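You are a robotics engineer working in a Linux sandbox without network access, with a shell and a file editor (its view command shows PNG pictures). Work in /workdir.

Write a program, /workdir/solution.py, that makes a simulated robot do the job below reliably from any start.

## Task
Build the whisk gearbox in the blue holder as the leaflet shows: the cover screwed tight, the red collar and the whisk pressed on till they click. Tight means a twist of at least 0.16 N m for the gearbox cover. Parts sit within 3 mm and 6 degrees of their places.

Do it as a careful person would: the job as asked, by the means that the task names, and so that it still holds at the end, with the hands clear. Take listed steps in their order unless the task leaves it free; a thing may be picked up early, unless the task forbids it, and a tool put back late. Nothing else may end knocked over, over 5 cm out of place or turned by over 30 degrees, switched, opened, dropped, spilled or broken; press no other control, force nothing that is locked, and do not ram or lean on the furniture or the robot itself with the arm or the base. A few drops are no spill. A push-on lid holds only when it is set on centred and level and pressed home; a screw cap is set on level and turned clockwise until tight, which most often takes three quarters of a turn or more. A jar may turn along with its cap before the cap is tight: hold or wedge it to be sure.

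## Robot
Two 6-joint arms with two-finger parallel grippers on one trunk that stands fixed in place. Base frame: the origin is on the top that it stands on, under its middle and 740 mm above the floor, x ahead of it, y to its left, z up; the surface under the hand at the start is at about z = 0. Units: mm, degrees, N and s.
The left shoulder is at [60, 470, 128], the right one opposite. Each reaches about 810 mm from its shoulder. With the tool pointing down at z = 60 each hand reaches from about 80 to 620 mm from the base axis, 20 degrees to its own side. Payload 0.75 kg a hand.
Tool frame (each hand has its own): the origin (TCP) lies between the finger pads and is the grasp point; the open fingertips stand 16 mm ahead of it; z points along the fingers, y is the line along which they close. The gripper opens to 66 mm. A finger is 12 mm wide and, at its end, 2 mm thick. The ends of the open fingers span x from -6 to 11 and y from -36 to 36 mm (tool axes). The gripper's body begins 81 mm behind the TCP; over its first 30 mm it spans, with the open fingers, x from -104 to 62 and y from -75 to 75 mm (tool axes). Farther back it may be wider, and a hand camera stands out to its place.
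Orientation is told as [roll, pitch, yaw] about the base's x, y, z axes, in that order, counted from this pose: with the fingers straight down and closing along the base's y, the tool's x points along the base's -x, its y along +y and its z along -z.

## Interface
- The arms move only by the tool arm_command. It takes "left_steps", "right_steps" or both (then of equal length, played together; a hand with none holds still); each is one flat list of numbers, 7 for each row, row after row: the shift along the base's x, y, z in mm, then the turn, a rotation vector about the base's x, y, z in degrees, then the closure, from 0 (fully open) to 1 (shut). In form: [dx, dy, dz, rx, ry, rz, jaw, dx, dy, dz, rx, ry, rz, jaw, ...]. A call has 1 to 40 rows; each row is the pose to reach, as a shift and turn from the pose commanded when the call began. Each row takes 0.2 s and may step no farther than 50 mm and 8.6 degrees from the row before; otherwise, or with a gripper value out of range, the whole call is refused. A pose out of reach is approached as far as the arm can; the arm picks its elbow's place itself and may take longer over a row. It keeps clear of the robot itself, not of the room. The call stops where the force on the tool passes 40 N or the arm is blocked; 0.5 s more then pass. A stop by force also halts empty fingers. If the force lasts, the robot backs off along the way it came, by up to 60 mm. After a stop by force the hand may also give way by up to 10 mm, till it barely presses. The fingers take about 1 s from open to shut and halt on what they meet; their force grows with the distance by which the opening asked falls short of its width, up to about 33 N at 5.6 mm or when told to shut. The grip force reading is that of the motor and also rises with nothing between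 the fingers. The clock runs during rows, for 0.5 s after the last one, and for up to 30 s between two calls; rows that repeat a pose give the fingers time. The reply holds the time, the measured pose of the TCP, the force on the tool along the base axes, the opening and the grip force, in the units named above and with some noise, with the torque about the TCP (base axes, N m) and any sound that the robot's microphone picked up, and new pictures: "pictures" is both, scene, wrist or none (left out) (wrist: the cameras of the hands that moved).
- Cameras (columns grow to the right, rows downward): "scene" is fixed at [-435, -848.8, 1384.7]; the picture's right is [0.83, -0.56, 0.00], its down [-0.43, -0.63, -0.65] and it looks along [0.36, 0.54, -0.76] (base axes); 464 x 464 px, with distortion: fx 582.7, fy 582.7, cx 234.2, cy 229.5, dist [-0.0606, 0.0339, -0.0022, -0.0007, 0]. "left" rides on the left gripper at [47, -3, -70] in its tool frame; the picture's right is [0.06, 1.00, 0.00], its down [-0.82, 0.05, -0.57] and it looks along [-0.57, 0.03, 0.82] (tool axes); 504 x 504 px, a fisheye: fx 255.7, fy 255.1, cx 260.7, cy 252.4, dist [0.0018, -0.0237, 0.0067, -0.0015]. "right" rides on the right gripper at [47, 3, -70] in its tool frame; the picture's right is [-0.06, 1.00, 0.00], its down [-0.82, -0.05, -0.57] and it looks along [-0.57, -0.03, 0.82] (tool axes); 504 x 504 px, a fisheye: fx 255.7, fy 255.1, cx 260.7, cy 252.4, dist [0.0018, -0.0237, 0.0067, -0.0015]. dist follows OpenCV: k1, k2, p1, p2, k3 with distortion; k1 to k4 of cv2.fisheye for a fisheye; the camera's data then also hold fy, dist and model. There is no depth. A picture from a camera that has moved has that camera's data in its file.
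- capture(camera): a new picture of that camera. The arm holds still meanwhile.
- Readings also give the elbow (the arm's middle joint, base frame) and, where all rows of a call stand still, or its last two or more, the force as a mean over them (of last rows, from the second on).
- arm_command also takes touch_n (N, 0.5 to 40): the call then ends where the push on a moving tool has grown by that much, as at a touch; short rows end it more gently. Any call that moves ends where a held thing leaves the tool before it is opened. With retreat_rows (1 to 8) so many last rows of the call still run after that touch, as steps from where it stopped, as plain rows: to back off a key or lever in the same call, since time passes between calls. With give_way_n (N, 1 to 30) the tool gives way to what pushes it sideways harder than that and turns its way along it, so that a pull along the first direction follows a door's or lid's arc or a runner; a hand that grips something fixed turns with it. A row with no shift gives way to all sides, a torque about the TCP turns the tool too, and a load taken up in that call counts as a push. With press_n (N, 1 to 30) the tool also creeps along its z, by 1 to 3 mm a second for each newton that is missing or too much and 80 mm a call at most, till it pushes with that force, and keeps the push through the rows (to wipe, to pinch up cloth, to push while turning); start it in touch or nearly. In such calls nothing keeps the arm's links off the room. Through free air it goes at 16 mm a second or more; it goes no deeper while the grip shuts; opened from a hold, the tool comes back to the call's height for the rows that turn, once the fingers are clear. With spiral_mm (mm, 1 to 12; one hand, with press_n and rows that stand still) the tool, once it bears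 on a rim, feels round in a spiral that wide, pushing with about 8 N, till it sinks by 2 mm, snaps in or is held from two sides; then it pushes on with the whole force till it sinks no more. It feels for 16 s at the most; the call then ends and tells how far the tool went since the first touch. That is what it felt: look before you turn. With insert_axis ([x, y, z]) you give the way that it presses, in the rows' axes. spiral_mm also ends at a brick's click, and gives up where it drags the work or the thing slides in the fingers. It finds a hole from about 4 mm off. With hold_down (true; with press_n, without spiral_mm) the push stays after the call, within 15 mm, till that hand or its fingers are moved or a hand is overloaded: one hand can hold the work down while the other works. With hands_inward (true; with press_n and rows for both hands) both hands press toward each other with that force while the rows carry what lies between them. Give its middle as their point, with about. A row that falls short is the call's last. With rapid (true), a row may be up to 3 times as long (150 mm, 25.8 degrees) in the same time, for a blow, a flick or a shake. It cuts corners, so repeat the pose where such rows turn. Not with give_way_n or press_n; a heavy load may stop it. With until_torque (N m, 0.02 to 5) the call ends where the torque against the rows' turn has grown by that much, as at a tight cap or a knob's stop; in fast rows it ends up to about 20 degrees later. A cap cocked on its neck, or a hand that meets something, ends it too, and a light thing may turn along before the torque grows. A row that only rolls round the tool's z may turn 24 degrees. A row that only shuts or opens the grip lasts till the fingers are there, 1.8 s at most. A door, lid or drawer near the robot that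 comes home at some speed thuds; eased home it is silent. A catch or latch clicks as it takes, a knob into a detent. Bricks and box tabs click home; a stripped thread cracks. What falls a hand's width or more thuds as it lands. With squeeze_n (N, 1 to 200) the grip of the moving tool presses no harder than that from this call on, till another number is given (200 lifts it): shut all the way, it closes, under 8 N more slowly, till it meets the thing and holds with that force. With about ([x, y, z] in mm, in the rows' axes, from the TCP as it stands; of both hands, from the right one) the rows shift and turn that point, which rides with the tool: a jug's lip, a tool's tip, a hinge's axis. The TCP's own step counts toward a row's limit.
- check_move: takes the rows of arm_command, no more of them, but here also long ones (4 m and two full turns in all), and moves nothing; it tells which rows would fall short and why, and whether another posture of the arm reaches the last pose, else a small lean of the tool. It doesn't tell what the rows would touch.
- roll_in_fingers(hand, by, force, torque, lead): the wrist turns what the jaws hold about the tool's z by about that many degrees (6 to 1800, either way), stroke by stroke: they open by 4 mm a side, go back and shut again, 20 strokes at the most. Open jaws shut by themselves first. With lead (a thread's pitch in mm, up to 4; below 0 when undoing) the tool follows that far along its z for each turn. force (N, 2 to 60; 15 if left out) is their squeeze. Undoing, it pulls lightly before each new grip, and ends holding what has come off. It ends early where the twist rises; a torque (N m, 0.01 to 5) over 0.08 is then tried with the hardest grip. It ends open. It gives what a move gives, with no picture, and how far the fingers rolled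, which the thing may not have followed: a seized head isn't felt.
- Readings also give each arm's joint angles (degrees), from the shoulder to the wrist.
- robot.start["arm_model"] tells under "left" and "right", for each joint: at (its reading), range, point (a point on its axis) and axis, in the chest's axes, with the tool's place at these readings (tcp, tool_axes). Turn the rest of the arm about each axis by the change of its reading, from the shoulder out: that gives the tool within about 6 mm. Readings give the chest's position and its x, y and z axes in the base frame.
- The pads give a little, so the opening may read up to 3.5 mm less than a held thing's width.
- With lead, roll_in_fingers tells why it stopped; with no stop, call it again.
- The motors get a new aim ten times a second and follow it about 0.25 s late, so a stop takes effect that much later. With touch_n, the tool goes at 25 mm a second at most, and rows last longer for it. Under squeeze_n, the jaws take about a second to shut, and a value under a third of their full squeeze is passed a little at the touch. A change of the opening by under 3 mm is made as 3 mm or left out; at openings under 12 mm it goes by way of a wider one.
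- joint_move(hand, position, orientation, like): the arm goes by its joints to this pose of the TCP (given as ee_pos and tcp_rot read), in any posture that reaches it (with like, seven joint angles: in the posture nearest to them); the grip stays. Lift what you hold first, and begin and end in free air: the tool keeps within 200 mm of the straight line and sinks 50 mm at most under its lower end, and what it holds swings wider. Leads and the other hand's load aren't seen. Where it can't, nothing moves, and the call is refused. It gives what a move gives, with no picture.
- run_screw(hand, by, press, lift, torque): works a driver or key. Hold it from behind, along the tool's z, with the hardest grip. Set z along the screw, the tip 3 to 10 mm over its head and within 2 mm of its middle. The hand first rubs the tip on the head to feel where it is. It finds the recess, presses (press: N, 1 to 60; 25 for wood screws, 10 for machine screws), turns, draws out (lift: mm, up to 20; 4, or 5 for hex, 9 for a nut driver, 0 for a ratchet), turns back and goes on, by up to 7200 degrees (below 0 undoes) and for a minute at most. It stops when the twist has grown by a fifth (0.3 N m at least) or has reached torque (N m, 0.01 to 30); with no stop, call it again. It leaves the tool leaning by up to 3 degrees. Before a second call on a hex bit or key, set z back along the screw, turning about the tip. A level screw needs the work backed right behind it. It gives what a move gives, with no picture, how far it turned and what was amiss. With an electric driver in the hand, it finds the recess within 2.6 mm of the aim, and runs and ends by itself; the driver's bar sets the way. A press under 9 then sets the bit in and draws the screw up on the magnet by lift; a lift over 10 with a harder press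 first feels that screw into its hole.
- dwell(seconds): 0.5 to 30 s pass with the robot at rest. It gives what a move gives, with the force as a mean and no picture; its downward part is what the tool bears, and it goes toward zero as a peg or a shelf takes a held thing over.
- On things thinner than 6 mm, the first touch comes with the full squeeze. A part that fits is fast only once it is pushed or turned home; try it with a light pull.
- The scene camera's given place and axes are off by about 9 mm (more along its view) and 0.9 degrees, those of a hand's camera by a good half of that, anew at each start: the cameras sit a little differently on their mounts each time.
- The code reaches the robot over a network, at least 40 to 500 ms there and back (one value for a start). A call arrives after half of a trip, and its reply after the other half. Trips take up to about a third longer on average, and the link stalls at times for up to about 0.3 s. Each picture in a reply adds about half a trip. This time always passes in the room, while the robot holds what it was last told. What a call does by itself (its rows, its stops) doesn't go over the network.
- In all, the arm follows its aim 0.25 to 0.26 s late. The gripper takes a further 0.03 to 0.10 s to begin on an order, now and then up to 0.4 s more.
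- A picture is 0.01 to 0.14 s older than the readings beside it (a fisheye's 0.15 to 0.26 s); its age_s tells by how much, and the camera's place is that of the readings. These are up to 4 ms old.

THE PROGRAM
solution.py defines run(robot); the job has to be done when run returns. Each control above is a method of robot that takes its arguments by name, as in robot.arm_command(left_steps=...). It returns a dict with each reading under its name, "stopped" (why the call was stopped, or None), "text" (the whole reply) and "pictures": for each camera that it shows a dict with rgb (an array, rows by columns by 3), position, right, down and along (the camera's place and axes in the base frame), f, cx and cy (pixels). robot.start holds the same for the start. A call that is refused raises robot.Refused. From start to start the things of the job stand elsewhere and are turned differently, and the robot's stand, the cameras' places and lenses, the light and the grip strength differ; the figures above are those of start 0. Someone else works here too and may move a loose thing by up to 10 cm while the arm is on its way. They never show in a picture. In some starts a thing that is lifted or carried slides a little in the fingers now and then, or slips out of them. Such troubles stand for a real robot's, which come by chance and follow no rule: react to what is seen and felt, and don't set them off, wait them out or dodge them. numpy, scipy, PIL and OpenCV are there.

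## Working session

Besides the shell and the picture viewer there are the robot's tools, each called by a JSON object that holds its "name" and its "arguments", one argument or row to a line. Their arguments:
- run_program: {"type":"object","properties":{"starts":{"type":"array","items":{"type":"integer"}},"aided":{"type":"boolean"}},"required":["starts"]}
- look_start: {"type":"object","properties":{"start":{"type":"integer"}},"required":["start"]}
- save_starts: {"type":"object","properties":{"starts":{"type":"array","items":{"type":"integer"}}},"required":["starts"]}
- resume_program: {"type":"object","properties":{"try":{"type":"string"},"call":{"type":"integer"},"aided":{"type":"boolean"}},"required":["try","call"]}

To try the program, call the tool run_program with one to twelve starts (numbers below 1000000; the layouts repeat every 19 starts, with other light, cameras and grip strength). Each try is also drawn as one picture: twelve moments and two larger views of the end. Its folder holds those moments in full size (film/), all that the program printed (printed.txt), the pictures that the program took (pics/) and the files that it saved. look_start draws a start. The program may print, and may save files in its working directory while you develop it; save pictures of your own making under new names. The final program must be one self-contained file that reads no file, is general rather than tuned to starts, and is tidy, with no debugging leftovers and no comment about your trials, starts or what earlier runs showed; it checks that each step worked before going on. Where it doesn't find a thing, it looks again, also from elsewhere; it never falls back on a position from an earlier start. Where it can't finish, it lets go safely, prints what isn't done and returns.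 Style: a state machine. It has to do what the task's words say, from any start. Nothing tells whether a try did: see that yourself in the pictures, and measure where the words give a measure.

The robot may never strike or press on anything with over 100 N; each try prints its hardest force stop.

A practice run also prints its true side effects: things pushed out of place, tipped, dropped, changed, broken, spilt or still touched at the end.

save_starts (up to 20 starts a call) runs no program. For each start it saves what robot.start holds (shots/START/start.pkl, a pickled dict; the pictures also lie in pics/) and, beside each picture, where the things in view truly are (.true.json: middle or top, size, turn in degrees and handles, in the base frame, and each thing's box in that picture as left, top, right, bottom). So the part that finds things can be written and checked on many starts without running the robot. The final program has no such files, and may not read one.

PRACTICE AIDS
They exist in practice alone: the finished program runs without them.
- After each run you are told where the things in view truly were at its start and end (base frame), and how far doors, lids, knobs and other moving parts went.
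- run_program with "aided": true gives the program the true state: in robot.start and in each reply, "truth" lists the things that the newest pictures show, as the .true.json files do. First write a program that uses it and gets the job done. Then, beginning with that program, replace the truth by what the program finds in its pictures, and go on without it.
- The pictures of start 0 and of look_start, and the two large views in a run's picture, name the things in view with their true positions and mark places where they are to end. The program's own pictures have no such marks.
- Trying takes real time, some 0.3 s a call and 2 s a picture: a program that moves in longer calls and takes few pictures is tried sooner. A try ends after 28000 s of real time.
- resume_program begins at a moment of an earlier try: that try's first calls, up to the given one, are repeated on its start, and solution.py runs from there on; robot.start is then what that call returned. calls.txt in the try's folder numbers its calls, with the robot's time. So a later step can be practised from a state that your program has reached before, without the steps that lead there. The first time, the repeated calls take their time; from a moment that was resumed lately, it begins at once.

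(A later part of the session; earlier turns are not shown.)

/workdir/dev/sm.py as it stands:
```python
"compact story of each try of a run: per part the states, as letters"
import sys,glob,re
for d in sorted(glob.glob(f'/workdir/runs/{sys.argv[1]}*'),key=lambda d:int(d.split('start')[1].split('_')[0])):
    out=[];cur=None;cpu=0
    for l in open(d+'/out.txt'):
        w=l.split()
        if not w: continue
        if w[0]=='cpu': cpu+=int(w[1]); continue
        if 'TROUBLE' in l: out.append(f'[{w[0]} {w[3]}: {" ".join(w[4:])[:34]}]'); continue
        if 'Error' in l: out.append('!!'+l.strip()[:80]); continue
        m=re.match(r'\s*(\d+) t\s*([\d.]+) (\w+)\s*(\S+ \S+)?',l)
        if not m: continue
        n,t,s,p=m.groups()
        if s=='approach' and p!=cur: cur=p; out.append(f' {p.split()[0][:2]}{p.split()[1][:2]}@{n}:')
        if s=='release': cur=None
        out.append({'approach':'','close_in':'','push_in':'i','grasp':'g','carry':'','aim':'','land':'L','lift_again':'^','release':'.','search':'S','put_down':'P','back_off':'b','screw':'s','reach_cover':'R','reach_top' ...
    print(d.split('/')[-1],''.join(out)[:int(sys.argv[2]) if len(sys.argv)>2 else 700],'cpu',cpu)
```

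{"name": "run_program", "arguments": {
  "starts": [100,101,102,103,104,105,106,107,108,109,110,111]
}}

```text
start 100: the program ran to its end; ended at 753 s after 246 calls; force stops 0; side effects: none; picture: runs/037_start100/film.png
truly, at the start (base frame, mm): brass pinion middle [461.0, 98.0, 9.0], turned 29.0 degrees; yellow bell gear middle [188.0, -182.0, 17.0], turned -109.0 degrees; pin deck middle [156.0, -276.0, 17.0], turned -109.0 degrees; spindle gear middle [278.0, -212.0, 24.0], turned -109.0 degrees; brass bush middle [217.0, 325.0, 9.0], turned -72.0 degrees; spindle bearing middle [237.0, 263.0, 8.0], turned -72.0 degrees; white planet gear middle [99.0, 286.0, 9.0], turned -72.0 degrees; black planet gear middle [158.0, 306.0, 9.0], turned -72.0 degrees; white planet gear middle [119.0, 225.0, 9.0], turned -72.0 degrees; black planet gear middle [178.0, 244.0, 9.0], turned -72.0 degrees; white planet gear middle [140.0, 163.0, 9.0], turned -72.0 degrees; black planet gear middle [199.0, 182.0, 9.0], turned -72.0 degrees; gearbox cover middle [246.0, -307.0, 38.0], turned -109.0 degrees; nose collar middle [257.0, 201.0, 9.0], turned -72.0 degrees; wire whisk middle [347.0, -44.0, 24.0], turned 61.0 degrees; whisk block middle [375.0, 10.0, 9.0], turned -90.0 degrees
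truly, at the end (base frame, mm): brass pinion middle [241.0, 7.0, 42.0], turned -75.0 degrees; yellow bell gear middle [188.0, -182.0, 17.0], turned -109.0 degrees; pin deck middle [156.0, -276.0, 17.0], turned -109.0 degrees; spindle gear middle [278.0, -212.0, 24.0], turned -109.0 degrees; brass bush middle [217.0, 325.0, 9.0], turned -72.0 degrees; spindle bearing middle [237.0, 263.0, 8.0], turned -72.0 degrees; white planet gear middle [99.0, 286.0, 9.0], turned -72.0 degrees; black planet gear middle [158.0, 306.0, 9.0], turned -72.0 degrees; white planet gear middle [119.0, 225.0, 9.0], turned -72.0 degrees; black planet gear middle [178.0, 244.0, 9.0], turned -72.0 degrees; white planet gear middle [140.0, 163.0, 9.0], turned -72.0 degrees; black planet gear middle [199.0, 182.0, 9.0], turned -72.0 degrees; gearbox cover middle [246.0, -307.0, 38.0], turned -109.0 degrees; nose collar middle [257.0, 201.0, 9.0], turned -72.0 degrees; wire whisk middle [425.0, -175.0, 15.0], turned -17.0 degrees; white gear tray middle [215.0, -243.0, 8.0], turned -109.0 degrees
Trouble: the brass pinion is not in its place
Trouble: no hand can take the brass pinion
Trouble: the brass pinion is not clearly to be seen anywhere
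Trouble: the brass pinion is not where it was seen
Trouble: no hand can take the brass pinion
Trouble: no hand can take the brass pinion
Trouble: the brass pinion is not clearly to be seen anywhere
Trouble: what looked like the brass pinion is something else
Not done: set the brass pinion, set the white planet gear, set the white planet gear, set the white planet gear, set the yellow bell gear, set the pin deck, set the black planet gear, set the black planet gear, set the black planet gear, set the spindle gear, set the brass bush, set the spindle bearing, set the gearbox cover, set the nose collar, set the wire whisk

start 101: the program ran to its end; ended at 904 s after 384 calls; force stops 0; side effects: gb base tipped; picture: runs/037_start101/film.png
truly, at the start (base frame, mm): brass pinion middle [377.0, 267.0, 9.0], turned 56.0 degrees; yellow bell gear middle [188.0, -247.0, 17.0], turned -82.0 degrees; pin deck middle [201.0, -346.0, 17.0], turned -82.0 degrees; spindle gear middle [282.0, -234.0, 24.0], turned -82.0 degrees; brass bush middle [267.0, 309.0, 9.0], turned -79.0 degrees; spindle bearing middle [280.0, 246.0, 8.0], turned -79.0 degrees; white planet gear middle [146.0, 285.0, 9.0], turned -79.0 degrees; black planet gear middle [206.0, 297.0, 9.0], turned -79.0 degrees; white planet gear middle [158.0, 221.0, 9.0], turned -79.0 degrees; black planet gear middle [219.0, 233.0, 9.0], turned -79.0 degrees; white planet gear middle [171.0, 157.0, 9.0], turned -79.0 degrees; black planet gear middle [232.0, 170.0, 9.0], turned -79.0 degrees; gearbox cover middle [296.0, -333.0, 38.0], turned -82.0 degrees; nose collar middle [293.0, 182.0, 9.0], turned -79.0 degrees; wire whisk middle [175.0, -121.0, 15.0], turned -132.0 degrees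; whisk block middle [325.0, -40.0, 9.0], turned -90.0 degrees
truly, at the end (base frame, mm): gearbox cover middle [213.0, 89.0, 28.0], turned -78.0 degrees; nose collar middle [293.0, 182.0, 9.0], turned -79.0 degrees; wire whisk middle [175.0, -121.0, 15.0], turned -132.0 degrees; white gear tray middle [239.0, -290.0, 8.0], turned -82.0 degrees; blue gear tray middle [219.0, 234.0, 8.0], turned -79.0 degrees; gear base middle [174.0, 81.0, 29.0], turned -78.0 degrees; whisk block middle [325.0, -40.0, 9.0], turned -90.0 degrees; leaflet middle [541.0, 26.0, 133.0], turned -80.0 degrees
Trouble: the fingers miss the cover
Trouble: the fingers miss the cover
Trouble: the fingers miss the cover
Trouble: the fingers miss the cover
Trouble: the fingers miss the cover
Trouble: the fingers miss the cover
Trouble: the fingers miss the cover
Trouble: the fingers miss the cover
Trouble: the fingers miss the cover
Trouble: the fingers miss the cover
Trouble: the fingers miss the cover
Trouble: the fingers miss the cover
Trouble: the fingers miss the cover
Trouble: the fingers miss the cover
Trouble: the fingers miss the cover
Not done: fasten the gearbox cover, set the nose collar, set the wire whisk

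start 102: the program ran to its end; ended at 577 s after 173 calls; force stops 0; side effects: none; picture: runs/037_start102/film.png
truly, at the start (base frame, mm): brass pinion middle [298.0, 62.0, 9.0], turned 93.0 degrees; yellow bell gear middle [225.0, -177.0, 17.0], turned -126.0 degrees; pin deck middle [166.0, -257.0, 17.0], turned -126.0 degrees; spindle gear middle [302.0, -233.0, 24.0], turned -126.0 degrees; brass bush middle [372.0, 300.0, 9.0], turned -90.0 degrees; spindle bearing middle [372.0, 235.0, 8.0], turned -90.0 degrees; white planet gear middle [248.0, 300.0, 9.0], turned -90.0 degrees; black planet gear middle [310.0, 300.0, 9.0], turned -90.0 degrees; white planet gear middle [248.0, 235.0, 9.0], turned -90.0 degrees; black planet gear middle [310.0, 235.0, 9.0], turned -90.0 degrees; white planet gear middle [248.0, 170.0, 9.0], turned -90.0 degrees; black planet gear middle [310.0, 170.0, 9.0], turned -90.0 degrees; gearbox cover middle [243.0, -313.0, 38.0], turned -126.0 degrees; nose collar middle [372.0, 170.0, 9.0], turned -90.0 degrees; wire whisk middle [126.0, 12.0, 15.0], turned 158.0 degrees; blue gear tray middle [310.0, 235.0, 8.0], turned -90.0 degrees
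truly, at the end (base frame, mm): yellow bell gear middle [225.0, -177.0, 17.0], turned -126.0 degrees; pin deck middle [166.0, -257.0, 17.0], turned -126.0 degrees; spindle gear middle [302.0, -233.0, 24.0], turned -126.0 degrees; brass bush middle [372.0, 300.0, 9.0], turned -90.0 degrees; spindle bearing middle [372.0, 235.0, 8.0], turned -90.0 degrees; white planet gear middle [248.0, 300.0, 9.0], turned -90.0 degrees; black planet gear middle [310.0, 300.0, 9.0], turned -90.0 degrees; white planet gear middle [248.0, 235.0, 9.0], turned -90.0 degrees; black planet gear middle [310.0, 235.0, 9.0], turned -90.0 degrees; white planet gear middle [248.0, 170.0, 9.0], turned -90.0 degrees; black planet gear middle [310.0, 170.0, 9.0], turned -90.0 degrees; gearbox cover middle [243.0, -313.0, 38.0], turned -126.0 degrees; nose collar middle [372.0, 170.0, 9.0], turned -90.0 degrees; wire whisk middle [126.0, 12.0, 15.0], turned 158.0 degrees; white gear tray middle [232.0, -244.0, 8.0], turned -126.0 degrees; blue gear tray middle [310.0, 235.0, 8.0], turned -90.0 degrees
Trouble: the fingers shut to 0 mm on the brass pinion
Trouble: the brass pinion is not where it was seen
Trouble: the brass pinion is not where it was seen
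Trouble: the fingers shut to 8 mm on the brass pinion
Trouble: the brass pinion is not where it was seen
Trouble: the brass pinion is not where it was seen
Trouble: no hand can take the brass pinion
Trouble: the brass pinion is not where it was seen
Trouble: what looked like the brass pinion is something else
Trouble: what looked like the brass pinion is something else
Trouble: no hand can take the brass pinion
Trouble: the brass pinion is not clearly to be seen anywhere
Not done: set the brass pinion, set the white planet gear, set the white planet gear, set the white planet gear, set the yellow bell gear, set the pin deck, set the black planet gear, set the black planet gear, set the black planet gear, set the spindle gear, set the brass bush, set the spindle bearing, set the gearbox cover, set the nose collar, set the wire whisk

start 103: the program ran to its end; ended at 1402 s after 499 calls; force stops 0; side effects: none; picture: runs/037_start103/film.png
truly, at the start (base frame, mm): yellow bell gear middle [267.0, -314.0, 17.0], turned -79.0 degrees; pin deck middle [286.0, -412.0, 17.0], turned -79.0 degrees; spindle gear middle [361.0, -297.0, 24.0], turned -79.0 degrees; brass bush middle [340.0, 240.0, 9.0], turned -92.0 degrees; spindle bearing middle [337.0, 175.0, 8.0], turned -92.0 degrees; white planet gear middle [216.0, 246.0, 9.0], turned -92.0 degrees; black planet gear middle [278.0, 243.0, 9.0], turned -92.0 degrees; white planet gear middle [213.0, 181.0, 9.0], turned -92.0 degrees; black planet gear middle [275.0, 178.0, 9.0], turned -92.0 degrees; white planet gear middle [211.0, 116.0, 9.0], turned -92.0 degrees; black planet gear middle [273.0, 113.0, 9.0], turned -92.0 degrees; gearbox cover middle [379.0, -395.0, 38.0], turned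 -79.0 degrees; nose collar middle [335.0, 110.0, 9.0], turned -92.0 degrees; wire whisk middle [21.0, -205.0, 15.0], turned -168.0 degrees; blue gear tray middle [275.0, 178.0, 8.0], turned -92.0 degrees; whisk block middle [375.0, -90.0, 9.0], turned -90.0 degrees
truly, at the end (base frame, mm): gearbox cover middle [250.0, -90.0, 60.0], turned -32.0 degrees; nose collar middle [250.0, -90.0, 91.0], turned -106.0 degrees; wire whisk middle [21.0, -205.0, 15.0], turned -168.0 degrees; white gear tray middle [321.0, -355.0, 8.0], turned -79.0 degrees; blue gear tray middle [276.0, 180.0, 8.0], turned -92.0 degrees; gear base middle [250.0, -90.0, 26.0], turned -91.0 degrees; whisk block middle [375.0, -90.0, 9.0], turned -90.0 degrees; leaflet middle [600.0, -145.0, 133.0], turned -94.0 degrees
Trouble: the black planet gear does not go on
Trouble: the spindle bearing has tilted in the fingers
Trouble: no hand can take the wire whisk
Trouble: the wire whisk is not where it was seen
Trouble: no hand can take the wire whisk
Trouble: the wire whisk is not where it was seen
Trouble: no hand can take the wire whisk
Trouble: no hand can take the wire whisk
Trouble: no hand can take the wire whisk
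Trouble: no hand can take the wire whisk
Trouble: no hand can take the wire whisk
Trouble: no hand can take the wire whisk
Trouble: no hand can take the wire whisk
Trouble: no hand can take the wire whisk
Trouble: no hand can take the wire whisk
Trouble: the wire whisk is not where it was seen
Trouble: no hand can take the wire whisk
Not done: set the wire whisk

start 104: the program ran to its end; ended at 912 s after 315 calls; force stops 0; side effects: none; picture: runs/037_start104/film.png
truly, at the start (base frame, mm): brass pinion middle [157.0, 64.0, 9.0], turned 10.0 degrees; yellow bell gear middle [159.0, -164.0, 17.0], turned -112.0 degrees; pin deck middle [122.0, -257.0, 17.0], turned -112.0 degrees; spindle gear middle [247.0, -199.0, 24.0], turned -112.0 degrees; brass bush middle [394.0, 327.0, 9.0], turned -105.0 degrees; spindle bearing middle [377.0, 264.0, 8.0], turned -105.0 degrees; white planet gear middle [274.0, 360.0, 9.0], turned -105.0 degrees; black planet gear middle [334.0, 343.0, 9.0], turned -105.0 degrees; white planet gear middle [257.0, 297.0, 9.0], turned -105.0 degrees; black planet gear middle [317.0, 281.0, 9.0], turned -105.0 degrees; white planet gear middle [240.0, 234.0, 9.0], turned -105.0 degrees; black planet gear middle [299.0, 218.0, 9.0], turned -105.0 degrees; gearbox cover middle [210.0, -292.0, 38.0], turned -112.0 degrees; nose collar middle [359.0, 201.0, 9.0], turned -105.0 degrees; wire whisk middle [401.0, 27.0, 23.0], turned -23.0 degrees; blue gear tray middle [317.0, 281.0, 8.0], turned -105.0 degrees
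truly, at the end (base frame, mm): gearbox cover middle [250.0, 10.0, 60.0], turned -112.0 degrees; nose collar middle [250.0, 10.0, 91.0], turned -165.0 degrees; wire whisk middle [252.0, 9.0, 151.0], turned 29.0 degrees; blue gear tray middle [317.0, 281.0, 8.0], turned -105.0 degrees; white gear tray middle [182.0, -227.0, 8.0], turned -112.0 degrees; gear base middle [250.0, 10.0, 26.0], turned -89.0 degrees; whisk block middle [348.0, 21.0, 9.0], turned -84.0 degrees
The gearbox is built.

start 105: the program ran to its end; ended at 930 s after 379 calls; force stops 0; side effects: none; picture: runs/037_start105/film.png
truly, at the start (base frame, mm): brass pinion middle [450.0, 160.0, 9.0], turned -124.0 degrees; yellow bell gear middle [243.0, -200.0, 17.0], turned -84.0 degrees; pin deck middle [252.0, -300.0, 17.0], turned -84.0 degrees; spindle gear middle [337.0, -191.0, 24.0], turned -84.0 degrees; brass bush middle [359.0, 339.0, 9.0], turned -82.0 degrees; spindle bearing middle [368.0, 274.0, 8.0], turned -82.0 degrees; white planet gear middle [236.0, 321.0, 9.0], turned -82.0 degrees; black planet gear middle [297.0, 330.0, 9.0], turned -82.0 degrees; white planet gear middle [245.0, 257.0, 9.0], turned -82.0 degrees; black planet gear middle [306.0, 266.0, 9.0], turned -82.0 degrees; white planet gear middle [254.0, 193.0, 9.0], turned -82.0 degrees; black planet gear middle [316.0, 201.0, 9.0], turned -82.0 degrees; gearbox cover middle [347.0, -291.0, 38.0], turned -84.0 degrees; nose collar middle [377.0, 210.0, 9.0], turned -82.0 degrees; wire whisk middle [405.0, 2.0, 24.0], turned -40.0 degrees; blue gear tray middle [306.0, 266.0, 8.0], turned -82.0 degrees
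truly, at the end (base frame, mm): gearbox cover middle [250.0, 10.0, 60.0], turned -68.0 degrees; nose collar middle [250.0, 10.0, 91.0], turned -103.0 degrees; wire whisk middle [250.0, 10.0, 151.0], turned 29.0 degrees; blue gear tray middle [306.0, 266.0, 8.0], turned -82.0 degrees; white gear tray middle [292.0, -246.0, 8.0], turned -84.0 degrees; gear base middle [250.0, 10.0, 26.0], turned -90.0 degrees; whisk block middle [370.0, 31.0, 9.0], turned -104.0 degrees
Trouble: the brass pinion is not where it was seen
The gearbox is built.

start 106: the program ran to its end; ended at 1174 s after 500 calls; force stops 0; side effects: none; picture: runs/037_start106/film.png
truly, at the start (base frame, mm): brass pinion middle [108.0, -7.0, 9.0], turned -52.0 degrees; yellow bell gear middle [259.0, -161.0, 17.0], turned -91.0 degrees; pin deck middle [257.0, -261.0, 17.0], turned -91.0 degrees; spindle gear middle [354.0, -162.0, 24.0], turned -91.0 degrees; brass bush middle [350.0, 323.0, 9.0], turned -91.0 degrees; spindle bearing middle [348.0, 258.0, 8.0], turned -91.0 degrees; white planet gear middle [226.0, 326.0, 9.0], turned -91.0 degrees; black planet gear middle [288.0, 325.0, 9.0], turned -91.0 degrees; white planet gear middle [224.0, 262.0, 9.0], turned -91.0 degrees; black planet gear middle [286.0, 260.0, 9.0], turned -91.0 degrees; white planet gear middle [222.0, 197.0, 9.0], turned -91.0 degrees; black planet gear middle [284.0, 195.0, 9.0], turned -91.0 degrees; gearbox cover middle [353.0, -262.0, 38.0], turned -91.0 degrees; nose collar middle [346.0, 193.0, 9.0], turned -91.0 degrees; wire whisk middle [331.0, -32.0, 77.0], turned -97.0 degrees; white gear tray middle [303.0, -212.0, 8.0], turned -91.0 degrees
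truly, at the end (base frame, mm): yellow bell gear middle [250.0, 11.0, 49.0], turned -73.0 degrees; pin deck middle [250.0, 11.0, 49.0], turned -89.0 degrees; spindle gear middle [354.0, -162.0, 24.0], turned -91.0 degrees; spindle bearing middle [348.0, 259.0, 8.0], turned -91.0 degrees; black planet gear middle [263.0, 11.0, 57.0], turned -31.0 degrees; black planet gear middle [245.0, 144.0, 6.0], turned -79.0 degrees; black planet gear middle [244.0, 22.0, 57.0], turned -103.0 degrees; gearbox cover middle [353.0, -262.0, 38.0], turned -91.0 degrees; nose collar middle [346.0, 194.0, 9.0], turned -91.0 degrees; wire whisk middle [264.0, 251.0, 19.0], turned -115.0 degrees; blue gear tray middle [286.0, 260.0, 8.0], turned -91.0 degrees; white gear tray middle [304.0, -212.0, 8.0], turned -91.0 degrees; gear base middle [250.0, 10.0, 26.0], turned -89.0 degrees; whisk block middle [335.0, 8.0, 9.0], turned -97.0 degrees; leaflet middle [564.0, -81.0, 133.0], turned -92.0 degrees
Trouble: the fingers shut to 0 mm on the white planet gear
Trouble: the fingers shut to 0 mm on the white planet gear
Trouble: the white planet gear is not where it was seen
Trouble: the fingers shut to 0 mm on the white planet gear
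Trouble: the fingers shut to 0 mm on the white planet gear
Trouble: the fingers shut to 0 mm on the white planet gear
Trouble: the fingers shut to 0 mm on the white planet gear
Trouble: the fingers shut to 0 mm on the white planet gear
Trouble: the fingers shut to 0 mm on the white planet gear
Trouble: the fingers shut to 0 mm on the white planet gear
Trouble: the fingers shut to 0 mm on the white planet gear
Trouble: the fingers shut to 0 mm on the white planet gear
Trouble: the fingers shut to 0 mm on the white planet gear
Trouble: the fingers shut to 0 mm on the white planet gear
Trouble: stopped in row 3 (left hand): the held thing left the tool; the commanded pose is now the measured one
Trouble: the fingers shut to 0 mm on the white planet gear
Trouble: the fingers shut to 0 mm on the white planet gear
Trouble: the fingers shut to 0 mm on the white planet gear
Trouble: the fingers shut to 0 mm on the black planet gear
Trouble: stopped in row 19 (left hand): the held thing left the tool; the commanded pose is now the measured one
Trouble: the black planet gear has tilted in the fingers
Trouble: the black planet gear has left the fingers
Trouble: something is in the way of the hand
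Trouble: no hand can take the black planet gear
Trouble: the black planet gear is not where it was seen
Trouble: no hand can take the black planet gear
Trouble: no hand can take the black planet gear
Trouble: no hand can take the black planet gear
Trouble: no hand can take the black planet gear
Trouble: the black planet gear is not where it was seen
Trouble: the fingers shut to 0 mm on the black planet gear
Trouble: the black planet gear is not where it was seen
Trouble: no hand can take the black planet gear
Trouble: the black planet gear is not where it was seen
Trouble: no hand can take the black planet gear
Trouble: no hand can take the black planet gear
Trouble: the black planet gear is not where it was seen
Not done: set the black planet gear, set the spindle gear, set the brass bush, set the spindle bearing, set the gearbox cover, set the nose collar, set the wire whisk

start 107: the program ran to its end; ended at 887 s after 327 calls; force stops 0; side effects: none; picture: runs/037_start107/film.png
truly, at the start (base frame, mm): brass pinion middle [425.0, 264.0, 9.0], turned -111.0 degrees; yellow bell gear middle [241.0, -157.0, 17.0], turned -100.0 degrees; pin deck middle [224.0, -256.0, 17.0], turned -100.0 degrees; spindle gear middle [335.0, -173.0, 24.0], turned -100.0 degrees; brass bush middle [324.0, 387.0, 9.0], turned -82.0 degrees; spindle bearing middle [334.0, 322.0, 8.0], turned -82.0 degrees; white planet gear middle [201.0, 368.0, 9.0], turned -82.0 degrees; black planet gear middle [263.0, 378.0, 9.0], turned -82.0 degrees; white planet gear middle [211.0, 304.0, 9.0], turned -82.0 degrees; black planet gear middle [272.0, 313.0, 9.0], turned -82.0 degrees; white planet gear middle [220.0, 240.0, 9.0], turned -82.0 degrees; black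 planet gear middle [282.0, 249.0, 9.0], turned -82.0 degrees; gearbox cover middle [318.0, -272.0, 38.0], turned -100.0 degrees; nose collar middle [343.0, 258.0, 9.0], turned -82.0 degrees; wire whisk middle [359.0, 43.0, 23.0], turned 156.0 degrees; gear base middle [250.0, 60.0, 26.0], turned -90.0 degrees
truly, at the end (base frame, mm): gearbox cover middle [250.0, 60.0, 60.0], turned -82.0 degrees; nose collar middle [250.0, 60.0, 91.0], turned -111.0 degrees; wire whisk middle [248.0, 59.0, 151.0], turned 45.0 degrees; blue gear tray middle [272.0, 313.0, 8.0], turned -82.0 degrees; white gear tray middle [277.0, -214.0, 8.0], turned -100.0 degrees; gear base middle [250.0, 60.0, 26.0], turned -89.0 degrees; whisk block middle [398.0, 52.0, 9.0], turned -94.0 degrees
The gearbox is built.

start 108: the program ran to its end; ended at 916 s after 373 calls; force stops 0; side effects: none; picture: runs/037_start108/film.png
truly, at the start (base frame, mm): brass pinion middle [444.0, -14.0, 9.0], turned -167.0 degrees; yellow bell gear middle [148.0, -212.0, 17.0], turned -70.0 degrees; pin deck middle [182.0, -306.0, 17.0], turned -70.0 degrees; spindle gear middle [238.0, -180.0, 24.0], turned -70.0 degrees; brass bush middle [306.0, 318.0, 9.0], turned -109.0 degrees; spindle bearing middle [285.0, 257.0, 8.0], turned -109.0 degrees; white planet gear middle [189.0, 359.0, 9.0], turned -109.0 degrees; black planet gear middle [247.0, 338.0, 9.0], turned -109.0 degrees; white planet gear middle [168.0, 297.0, 9.0], turned -109.0 degrees; black planet gear middle [226.0, 277.0, 9.0], turned -109.0 degrees; white planet gear middle [146.0, 236.0, 9.0], turned -109.0 degrees; black planet gear middle [205.0, 215.0, 9.0], turned -109.0 degrees; gearbox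 cover middle [271.0, -274.0, 38.0], turned -70.0 degrees; nose collar middle [264.0, 195.0, 9.0], turned -109.0 degrees; wire whisk middle [425.0, -173.0, 15.0], turned 38.0 degrees; gear base middle [250.0, 10.0, 26.0], turned -90.0 degrees
truly, at the end (base frame, mm): spindle gear middle [250.0, 10.0, 73.0], turned -71.0 degrees; gearbox cover middle [250.0, 10.0, 60.0], turned -40.0 degrees; nose collar middle [250.0, 10.0, 91.0], turned -154.0 degrees; wire whisk middle [248.0, 11.0, 151.0], turned -48.0 degrees; blue gear tray middle [226.0, 277.0, 8.0], turned -109.0 degrees; white gear tray middle [207.0, -244.0, 8.0], turned -70.0 degrees; gear base middle [250.0, 10.0, 26.0], turned -90.0 degrees; whisk block middle [375.0, 10.0, 9.0], turned -90.0 degrees; leaflet middle [587.0, 63.0, 133.0], turned -91.0 degrees
Trouble: the white planet gear is not where it was seen
Trouble: the black planet gear has tilted in the fingers
The gearbox is built.

start 109: the program ran to its end; ended at 1041 s after 363 calls; force stops 0; side effects: none; picture: runs/037_start109/film.png
truly, at the start (base frame, mm): brass pinion middle [179.0, 13.0, 15.0], turned 147.0 degrees; yellow bell gear middle [229.0, -245.0, 17.0], turned -90.0 degrees; pin deck middle [228.0, -345.0, 17.0], turned -90.0 degrees; spindle gear middle [324.0, -246.0, 24.0], turned -90.0 degrees; brass bush middle [356.0, 224.0, 9.0], turned -108.0 degrees; spindle bearing middle [336.0, 163.0, 8.0], turned -108.0 degrees; white planet gear middle [239.0, 263.0, 9.0], turned -108.0 degrees; black planet gear middle [297.0, 244.0, 9.0], turned -108.0 degrees; white planet gear middle [218.0, 201.0, 9.0], turned -108.0 degrees; black planet gear middle [277.0, 182.0, 9.0], turned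 -108.0 degrees; white planet gear middle [198.0, 140.0, 9.0], turned -108.0 degrees; black planet gear middle [257.0, 120.0, 9.0], turned -108.0 degrees; gearbox cover middle [324.0, -346.0, 38.0], turned -90.0 degrees; nose collar middle [315.0, 101.0, 9.0], turned -108.0 degrees; wire whisk middle [341.0, -44.0, 23.0], turned 51.0 degrees; blue gear tray middle [277.0, 182.0, 8.0], turned -108.0 degrees
truly, at the end (base frame, mm): spindle gear middle [200.0, -39.0, 73.0], turned -77.0 degrees; gearbox cover middle [200.0, -40.0, 60.0], turned -47.0 degrees; nose collar middle [200.0, -40.0, 91.0], turned -166.0 degrees; wire whisk middle [199.0, -39.0, 151.0], turned -41.0 degrees; white gear tray middle [274.0, -296.0, 8.0], turned -90.0 degrees; blue gear tray middle [277.0, 182.0, 8.0], turned -108.0 degrees; whisk block middle [287.0, -51.0, 9.0], turned -78.0 degrees; gear base middle [200.0, -40.0, 26.0], turned -91.0 degrees; leaflet middle [557.0, -32.0, 133.0], turned -93.0 degrees
The gearbox is built.

start 110: the program ran to its end; ended at 592 s after 181 calls; force stops 0; side effects: none; picture: runs/037_start110/film.png
truly, at the start (base frame, mm): brass pinion middle [143.0, -37.0, 9.0], turned 72.0 degrees; yellow bell gear middle [227.0, -240.0, 17.0], turned -98.0 degrees; pin deck middle [213.0, -339.0, 17.0], turned -98.0 degrees; spindle gear middle [321.0, -254.0, 24.0], turned -98.0 degrees; brass bush middle [238.0, 287.0, 9.0], turned -80.0 degrees; spindle bearing middle [250.0, 223.0, 8.0], turned -80.0 degrees; white planet gear middle [116.0, 265.0, 9.0], turned -80.0 degrees; black planet gear middle [177.0, 276.0, 9.0], turned -80.0 degrees; white planet gear middle [128.0, 201.0, 9.0], turned -80.0 degrees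; black planet gear middle [189.0, 212.0, 9.0], turned -80.0 degrees; white planet gear middle [139.0, 137.0, 9.0], turned -80.0 degrees; black planet gear middle [200.0, 148.0, 9.0], turned -80.0 degrees; gearbox cover middle [307.0, -353.0, 38.0], turned -98.0 degrees; nose collar middle [261.0, 159.0, 9.0], turned -80.0 degrees; wire whisk middle [346.0, -93.0, 26.0], turned 8.0 degrees; whisk block middle [313.0, -38.0, 9.0], turned -81.0 degrees
truly, at the end (base frame, mm): brass pinion middle [143.0, -48.0, 6.0], turned 44.0 degrees; yellow bell gear middle [227.0, -240.0, 17.0], turned -98.0 degrees; pin deck middle [213.0, -339.0, 17.0], turned -98.0 degrees; spindle gear middle [321.0, -254.0, 24.0], turned -98.0 degrees; brass bush middle [238.0, 287.0, 9.0], turned -80.0 degrees; spindle bearing middle [250.0, 223.0, 8.0], turned -80.0 degrees; white planet gear middle [116.0, 265.0, 9.0], turned -80.0 degrees; black planet gear middle [177.0, 276.0, 9.0], turned -80.0 degrees; white planet gear middle [128.0, 201.0, 9.0], turned -80.0 degrees; black planet gear middle [189.0, 212.0, 9.0], turned -80.0 degrees; white planet gear middle [139.0, 137.0, 9.0], turned -80.0 degrees; black planet gear middle [200.0, 148.0, 9.0], turned -80.0 degrees; gearbox cover middle [307.0, -353.0, 38.0], turned -98.0 degrees; nose collar middle [261.0, 159.0, 9.0], turned -80.0 degrees; wire whisk middle [346.0, -93.0, 26.0], turned 8.0 degrees; white gear tray middle [264.0, -296.0, 8.0], turned -98.0 degrees
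Trouble: the fingers shut to 0 mm on the brass pinion
Trouble: no hand can take the brass pinion
Trouble: no hand can take the brass pinion
Trouble: the brass pinion is not where it was seen
Trouble: no hand can take the brass pinion
Trouble: the brass pinion is not where it was seen
Trouble: the brass pinion is not where it was seen
Trouble: the brass pinion is not where it was seen
Trouble: the fingers shut to 0 mm on the brass pinion
Trouble: the fingers shut to 0 mm on the brass pinion
Trouble: the fingers shut to 0 mm on the brass pinion
Trouble: the brass pinion is not where it was seen
Trouble: no hand can take the brass pinion
Trouble: the brass pinion is not where it was seen
Trouble: the brass pinion is not where it was seen
Not done: set the brass pinion, set the white planet gear, set the white planet gear, set the white planet gear, set the yellow bell gear, set the pin deck, set the black planet gear, set the black planet gear, set the black planet gear, set the spindle gear, set the brass bush, set the spindle bearing, set the gearbox cover, set the nose collar, set the wire whisk

start 111: the program ran to its end; ended at 1102 s after 425 calls; force stops 0; side effects: none; picture: runs/037_start111/film.png
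truly, at the start (base frame, mm): brass pinion middle [361.0, 7.0, 9.0], turned -162.0 degrees; yellow bell gear middle [210.0, -307.0, 17.0], turned -74.0 degrees; pin deck middle [238.0, -403.0, 17.0], turned -74.0 degrees; spindle gear middle [301.0, -281.0, 24.0], turned -74.0 degrees; brass bush middle [292.0, 241.0, 9.0], turned -99.0 degrees; spindle bearing middle [282.0, 177.0, 8.0], turned -99.0 degrees; white planet gear middle [169.0, 260.0, 9.0], turned -99.0 degrees; black planet gear middle [231.0, 251.0, 9.0], turned -99.0 degrees; white planet gear middle [159.0, 196.0, 9.0], turned -99.0 degrees; black planet gear middle [220.0, 187.0, 9.0], turned -99.0 degrees; white planet gear middle [149.0, 132.0, 9.0], turned -99.0 degrees; black planet gear middle [210.0, 122.0, 9.0], turned -99.0 degrees; gearbox cover middle [329.0, -377.0, 38.0], turned -74.0 degrees; nose collar middle [272.0, 113.0, 9.0], turned -99.0 degrees; wire whisk middle [346.0, -132.0, 24.0], turned 138.0 degrees; whisk block middle [375.0, -90.0, 9.0], turned -90.0 degrees
truly, at the end (base frame, mm): spindle gear middle [250.0, -89.0, 73.0], turned -77.0 degrees; gearbox cover middle [250.0, -90.0, 60.0], turned -30.0 degrees; nose collar middle [250.0, -90.0, 91.0], turned -108.0 degrees; wire whisk middle [249.0, -89.0, 151.0], turned -35.0 degrees; white gear tray middle [267.0, -342.0, 8.0], turned -74.0 degrees; blue gear tray middle [221.0, 187.0, 8.0], turned -99.0 degrees; gear base middle [250.0, -90.0, 26.0], turned -91.0 degrees; whisk block middle [377.0, -88.0, 9.0], turned -89.0 degrees
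Trouble: the fingers shut to 0 mm on the white planet gear
Trouble: the white planet gear is not where it was seen
Trouble: the fingers shut to 0 mm on the white planet gear
Trouble: the fingers shut to 0 mm on the white planet gear
Trouble: the white planet gear is not where it was seen
The gearbox is built.
```

```bash
cd /workdir; python dev/sm.py 037 2>&1 | cut -c1-260 | head -150
```

```text
037_start100  brpi@24:gL^L^L[44 release: the brass pinion is not in its pla]bSinspect wiwh@61:gP[70 approach: no hand can take the brass pinion]b brpi@71:[127 search: the brass pinion is not clearly to]b[132 approach: the brass pinion is not where it w]bSinspe
037_start101  brpi@24:gL. whpl@38:gL. whpl@56:gL. whpl@76:g^L. yebe@105:gL. pide@119:gL. blpl@138:gL. blpl@153:gL. blpl@169:gL. spge@184:gL. brbu@202:gL. spbe@217:gL^^L. geco@242:gL.R[264 screw: the fingers miss the cover]bRs[278 screw: the fingers miss the co
037_start102  brpi@24:[32 grasp: the fingers shut to 0 mm on the br]bSinspect[44 approach: the brass pinion is not where it w]bSinspect[55 approach: the brass pinion is not where it w]bSinspect[70 grasp: the fingers shut to 8 mm on the br]bSinspect[80 approach
037_start103  brpi@22:gL. whpl@35:gL. whpl@53:gL. whpl@66:gL. yebe@83:gL. pide@97:gL. blpl@111:gL. blpl@132:gL. blpl@145:gL^L^^L^L[182 lift_again: the black planet gear does not go ]bPgL. spge@210:gL. brbu@226:gL. spbe@240:gL^L^[254 aim: the spindle bearing ha
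037_start104  brpi@24:gL. whpl@37:gL. whpl@50:gL. whpl@68:gL. yebe@87:gL. pide@100:gL. blpl@117:gL. blpl@130:gL. blpl@144:gL. spge@160:gL. brbu@177:gL. spbe@192:gL. geco@210:gL.Rsssssss noco@267:gL.Tp wiwh@288:gLi.TpF cpu 49
037_start105 [24 approach: the brass pinion is not where it w]b brpi@25:SinspectgPgL. whpl@56:gL. whpl@71:gL. whpl@89:gL. yebe@105:gL. pide@121:g^L. blpl@152:gL. blpl@169:gL. blpl@188:gL. spge@205:gL. brbu@222:gL. spbe@239:gL. geco@259:gL.Rssssssss noco@322:gL
037_start106  wiwh@24:gP brpi@37:gL. whpl@51:[54 grasp: the fingers shut to 0 mm on the wh]b[61 grasp: the fingers shut to 0 mm on the wh]b[65 approach: the white planet gear is not where]bS[73 grasp: the fingers shut to 0 mm on the wh]b[81 grasp: the fingers 
037_start107  brpi@24:gL. whpl@37:gL. whpl@53:gL. whpl@68:gL. yebe@83:g^L. pide@101:gL^L. blpl@119:gL. blpl@132:gL. blpl@150:gL^L^L. spge@174:gL. brbu@190:gL. spbe@204:gL. geco@222:gL.Rsssssss noco@279:gL.Tp wiwh@299:gLi.TpF cpu 54
037_start108  brpi@24:g^L. whpl@40:gL.[58 approach: the white planet gear is not where]b whpl@61:gL. whpl@74:SgL. yebe@100:gL. pide@119:gL. blpl@141:gL. blpl@158:gL^L^[174 aim: the black planet gear has tilted i]bPgL. blpl@197:gL. spge@214:gL. brbu@232:gL. spb
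037_start109  brpi@30:gL. whpl@50:gL. whpl@64:gL^L^L. whpl@86:gL. yebe@105:gL. pide@122:gL. blpl@139:gL. blpl@154:gL^L^L. blpl@178:gL. spge@199:gL. brbu@215:gL. spbe@231:gL. geco@253:gL.Rsssssss noco@314:gL.Tp wiwh@338:gLi.TpF cpu 66
037_start110  brpi@22:[25 grasp: the fingers shut to 0 mm on the br]bSinspect[33 approach: no hand can take the brass pinion]bSinspect[38 approach: no hand can take the brass pinion]bSinspect[51 approach: the brass pinion is not where it w]bSinspect[58 approac
037_start111  brpi@22:gL. whpl@37:gL^L. whpl@55:gL. wiwh@72:gP whpl@84:[91 grasp: the fingers shut to 0 mm on the wh]bS[97 approach: the white planet gear is not where]bS[105 grasp: the fingers shut to 0 mm on the wh]bS[114 grasp: the fingers shut to 0 mm on t
```

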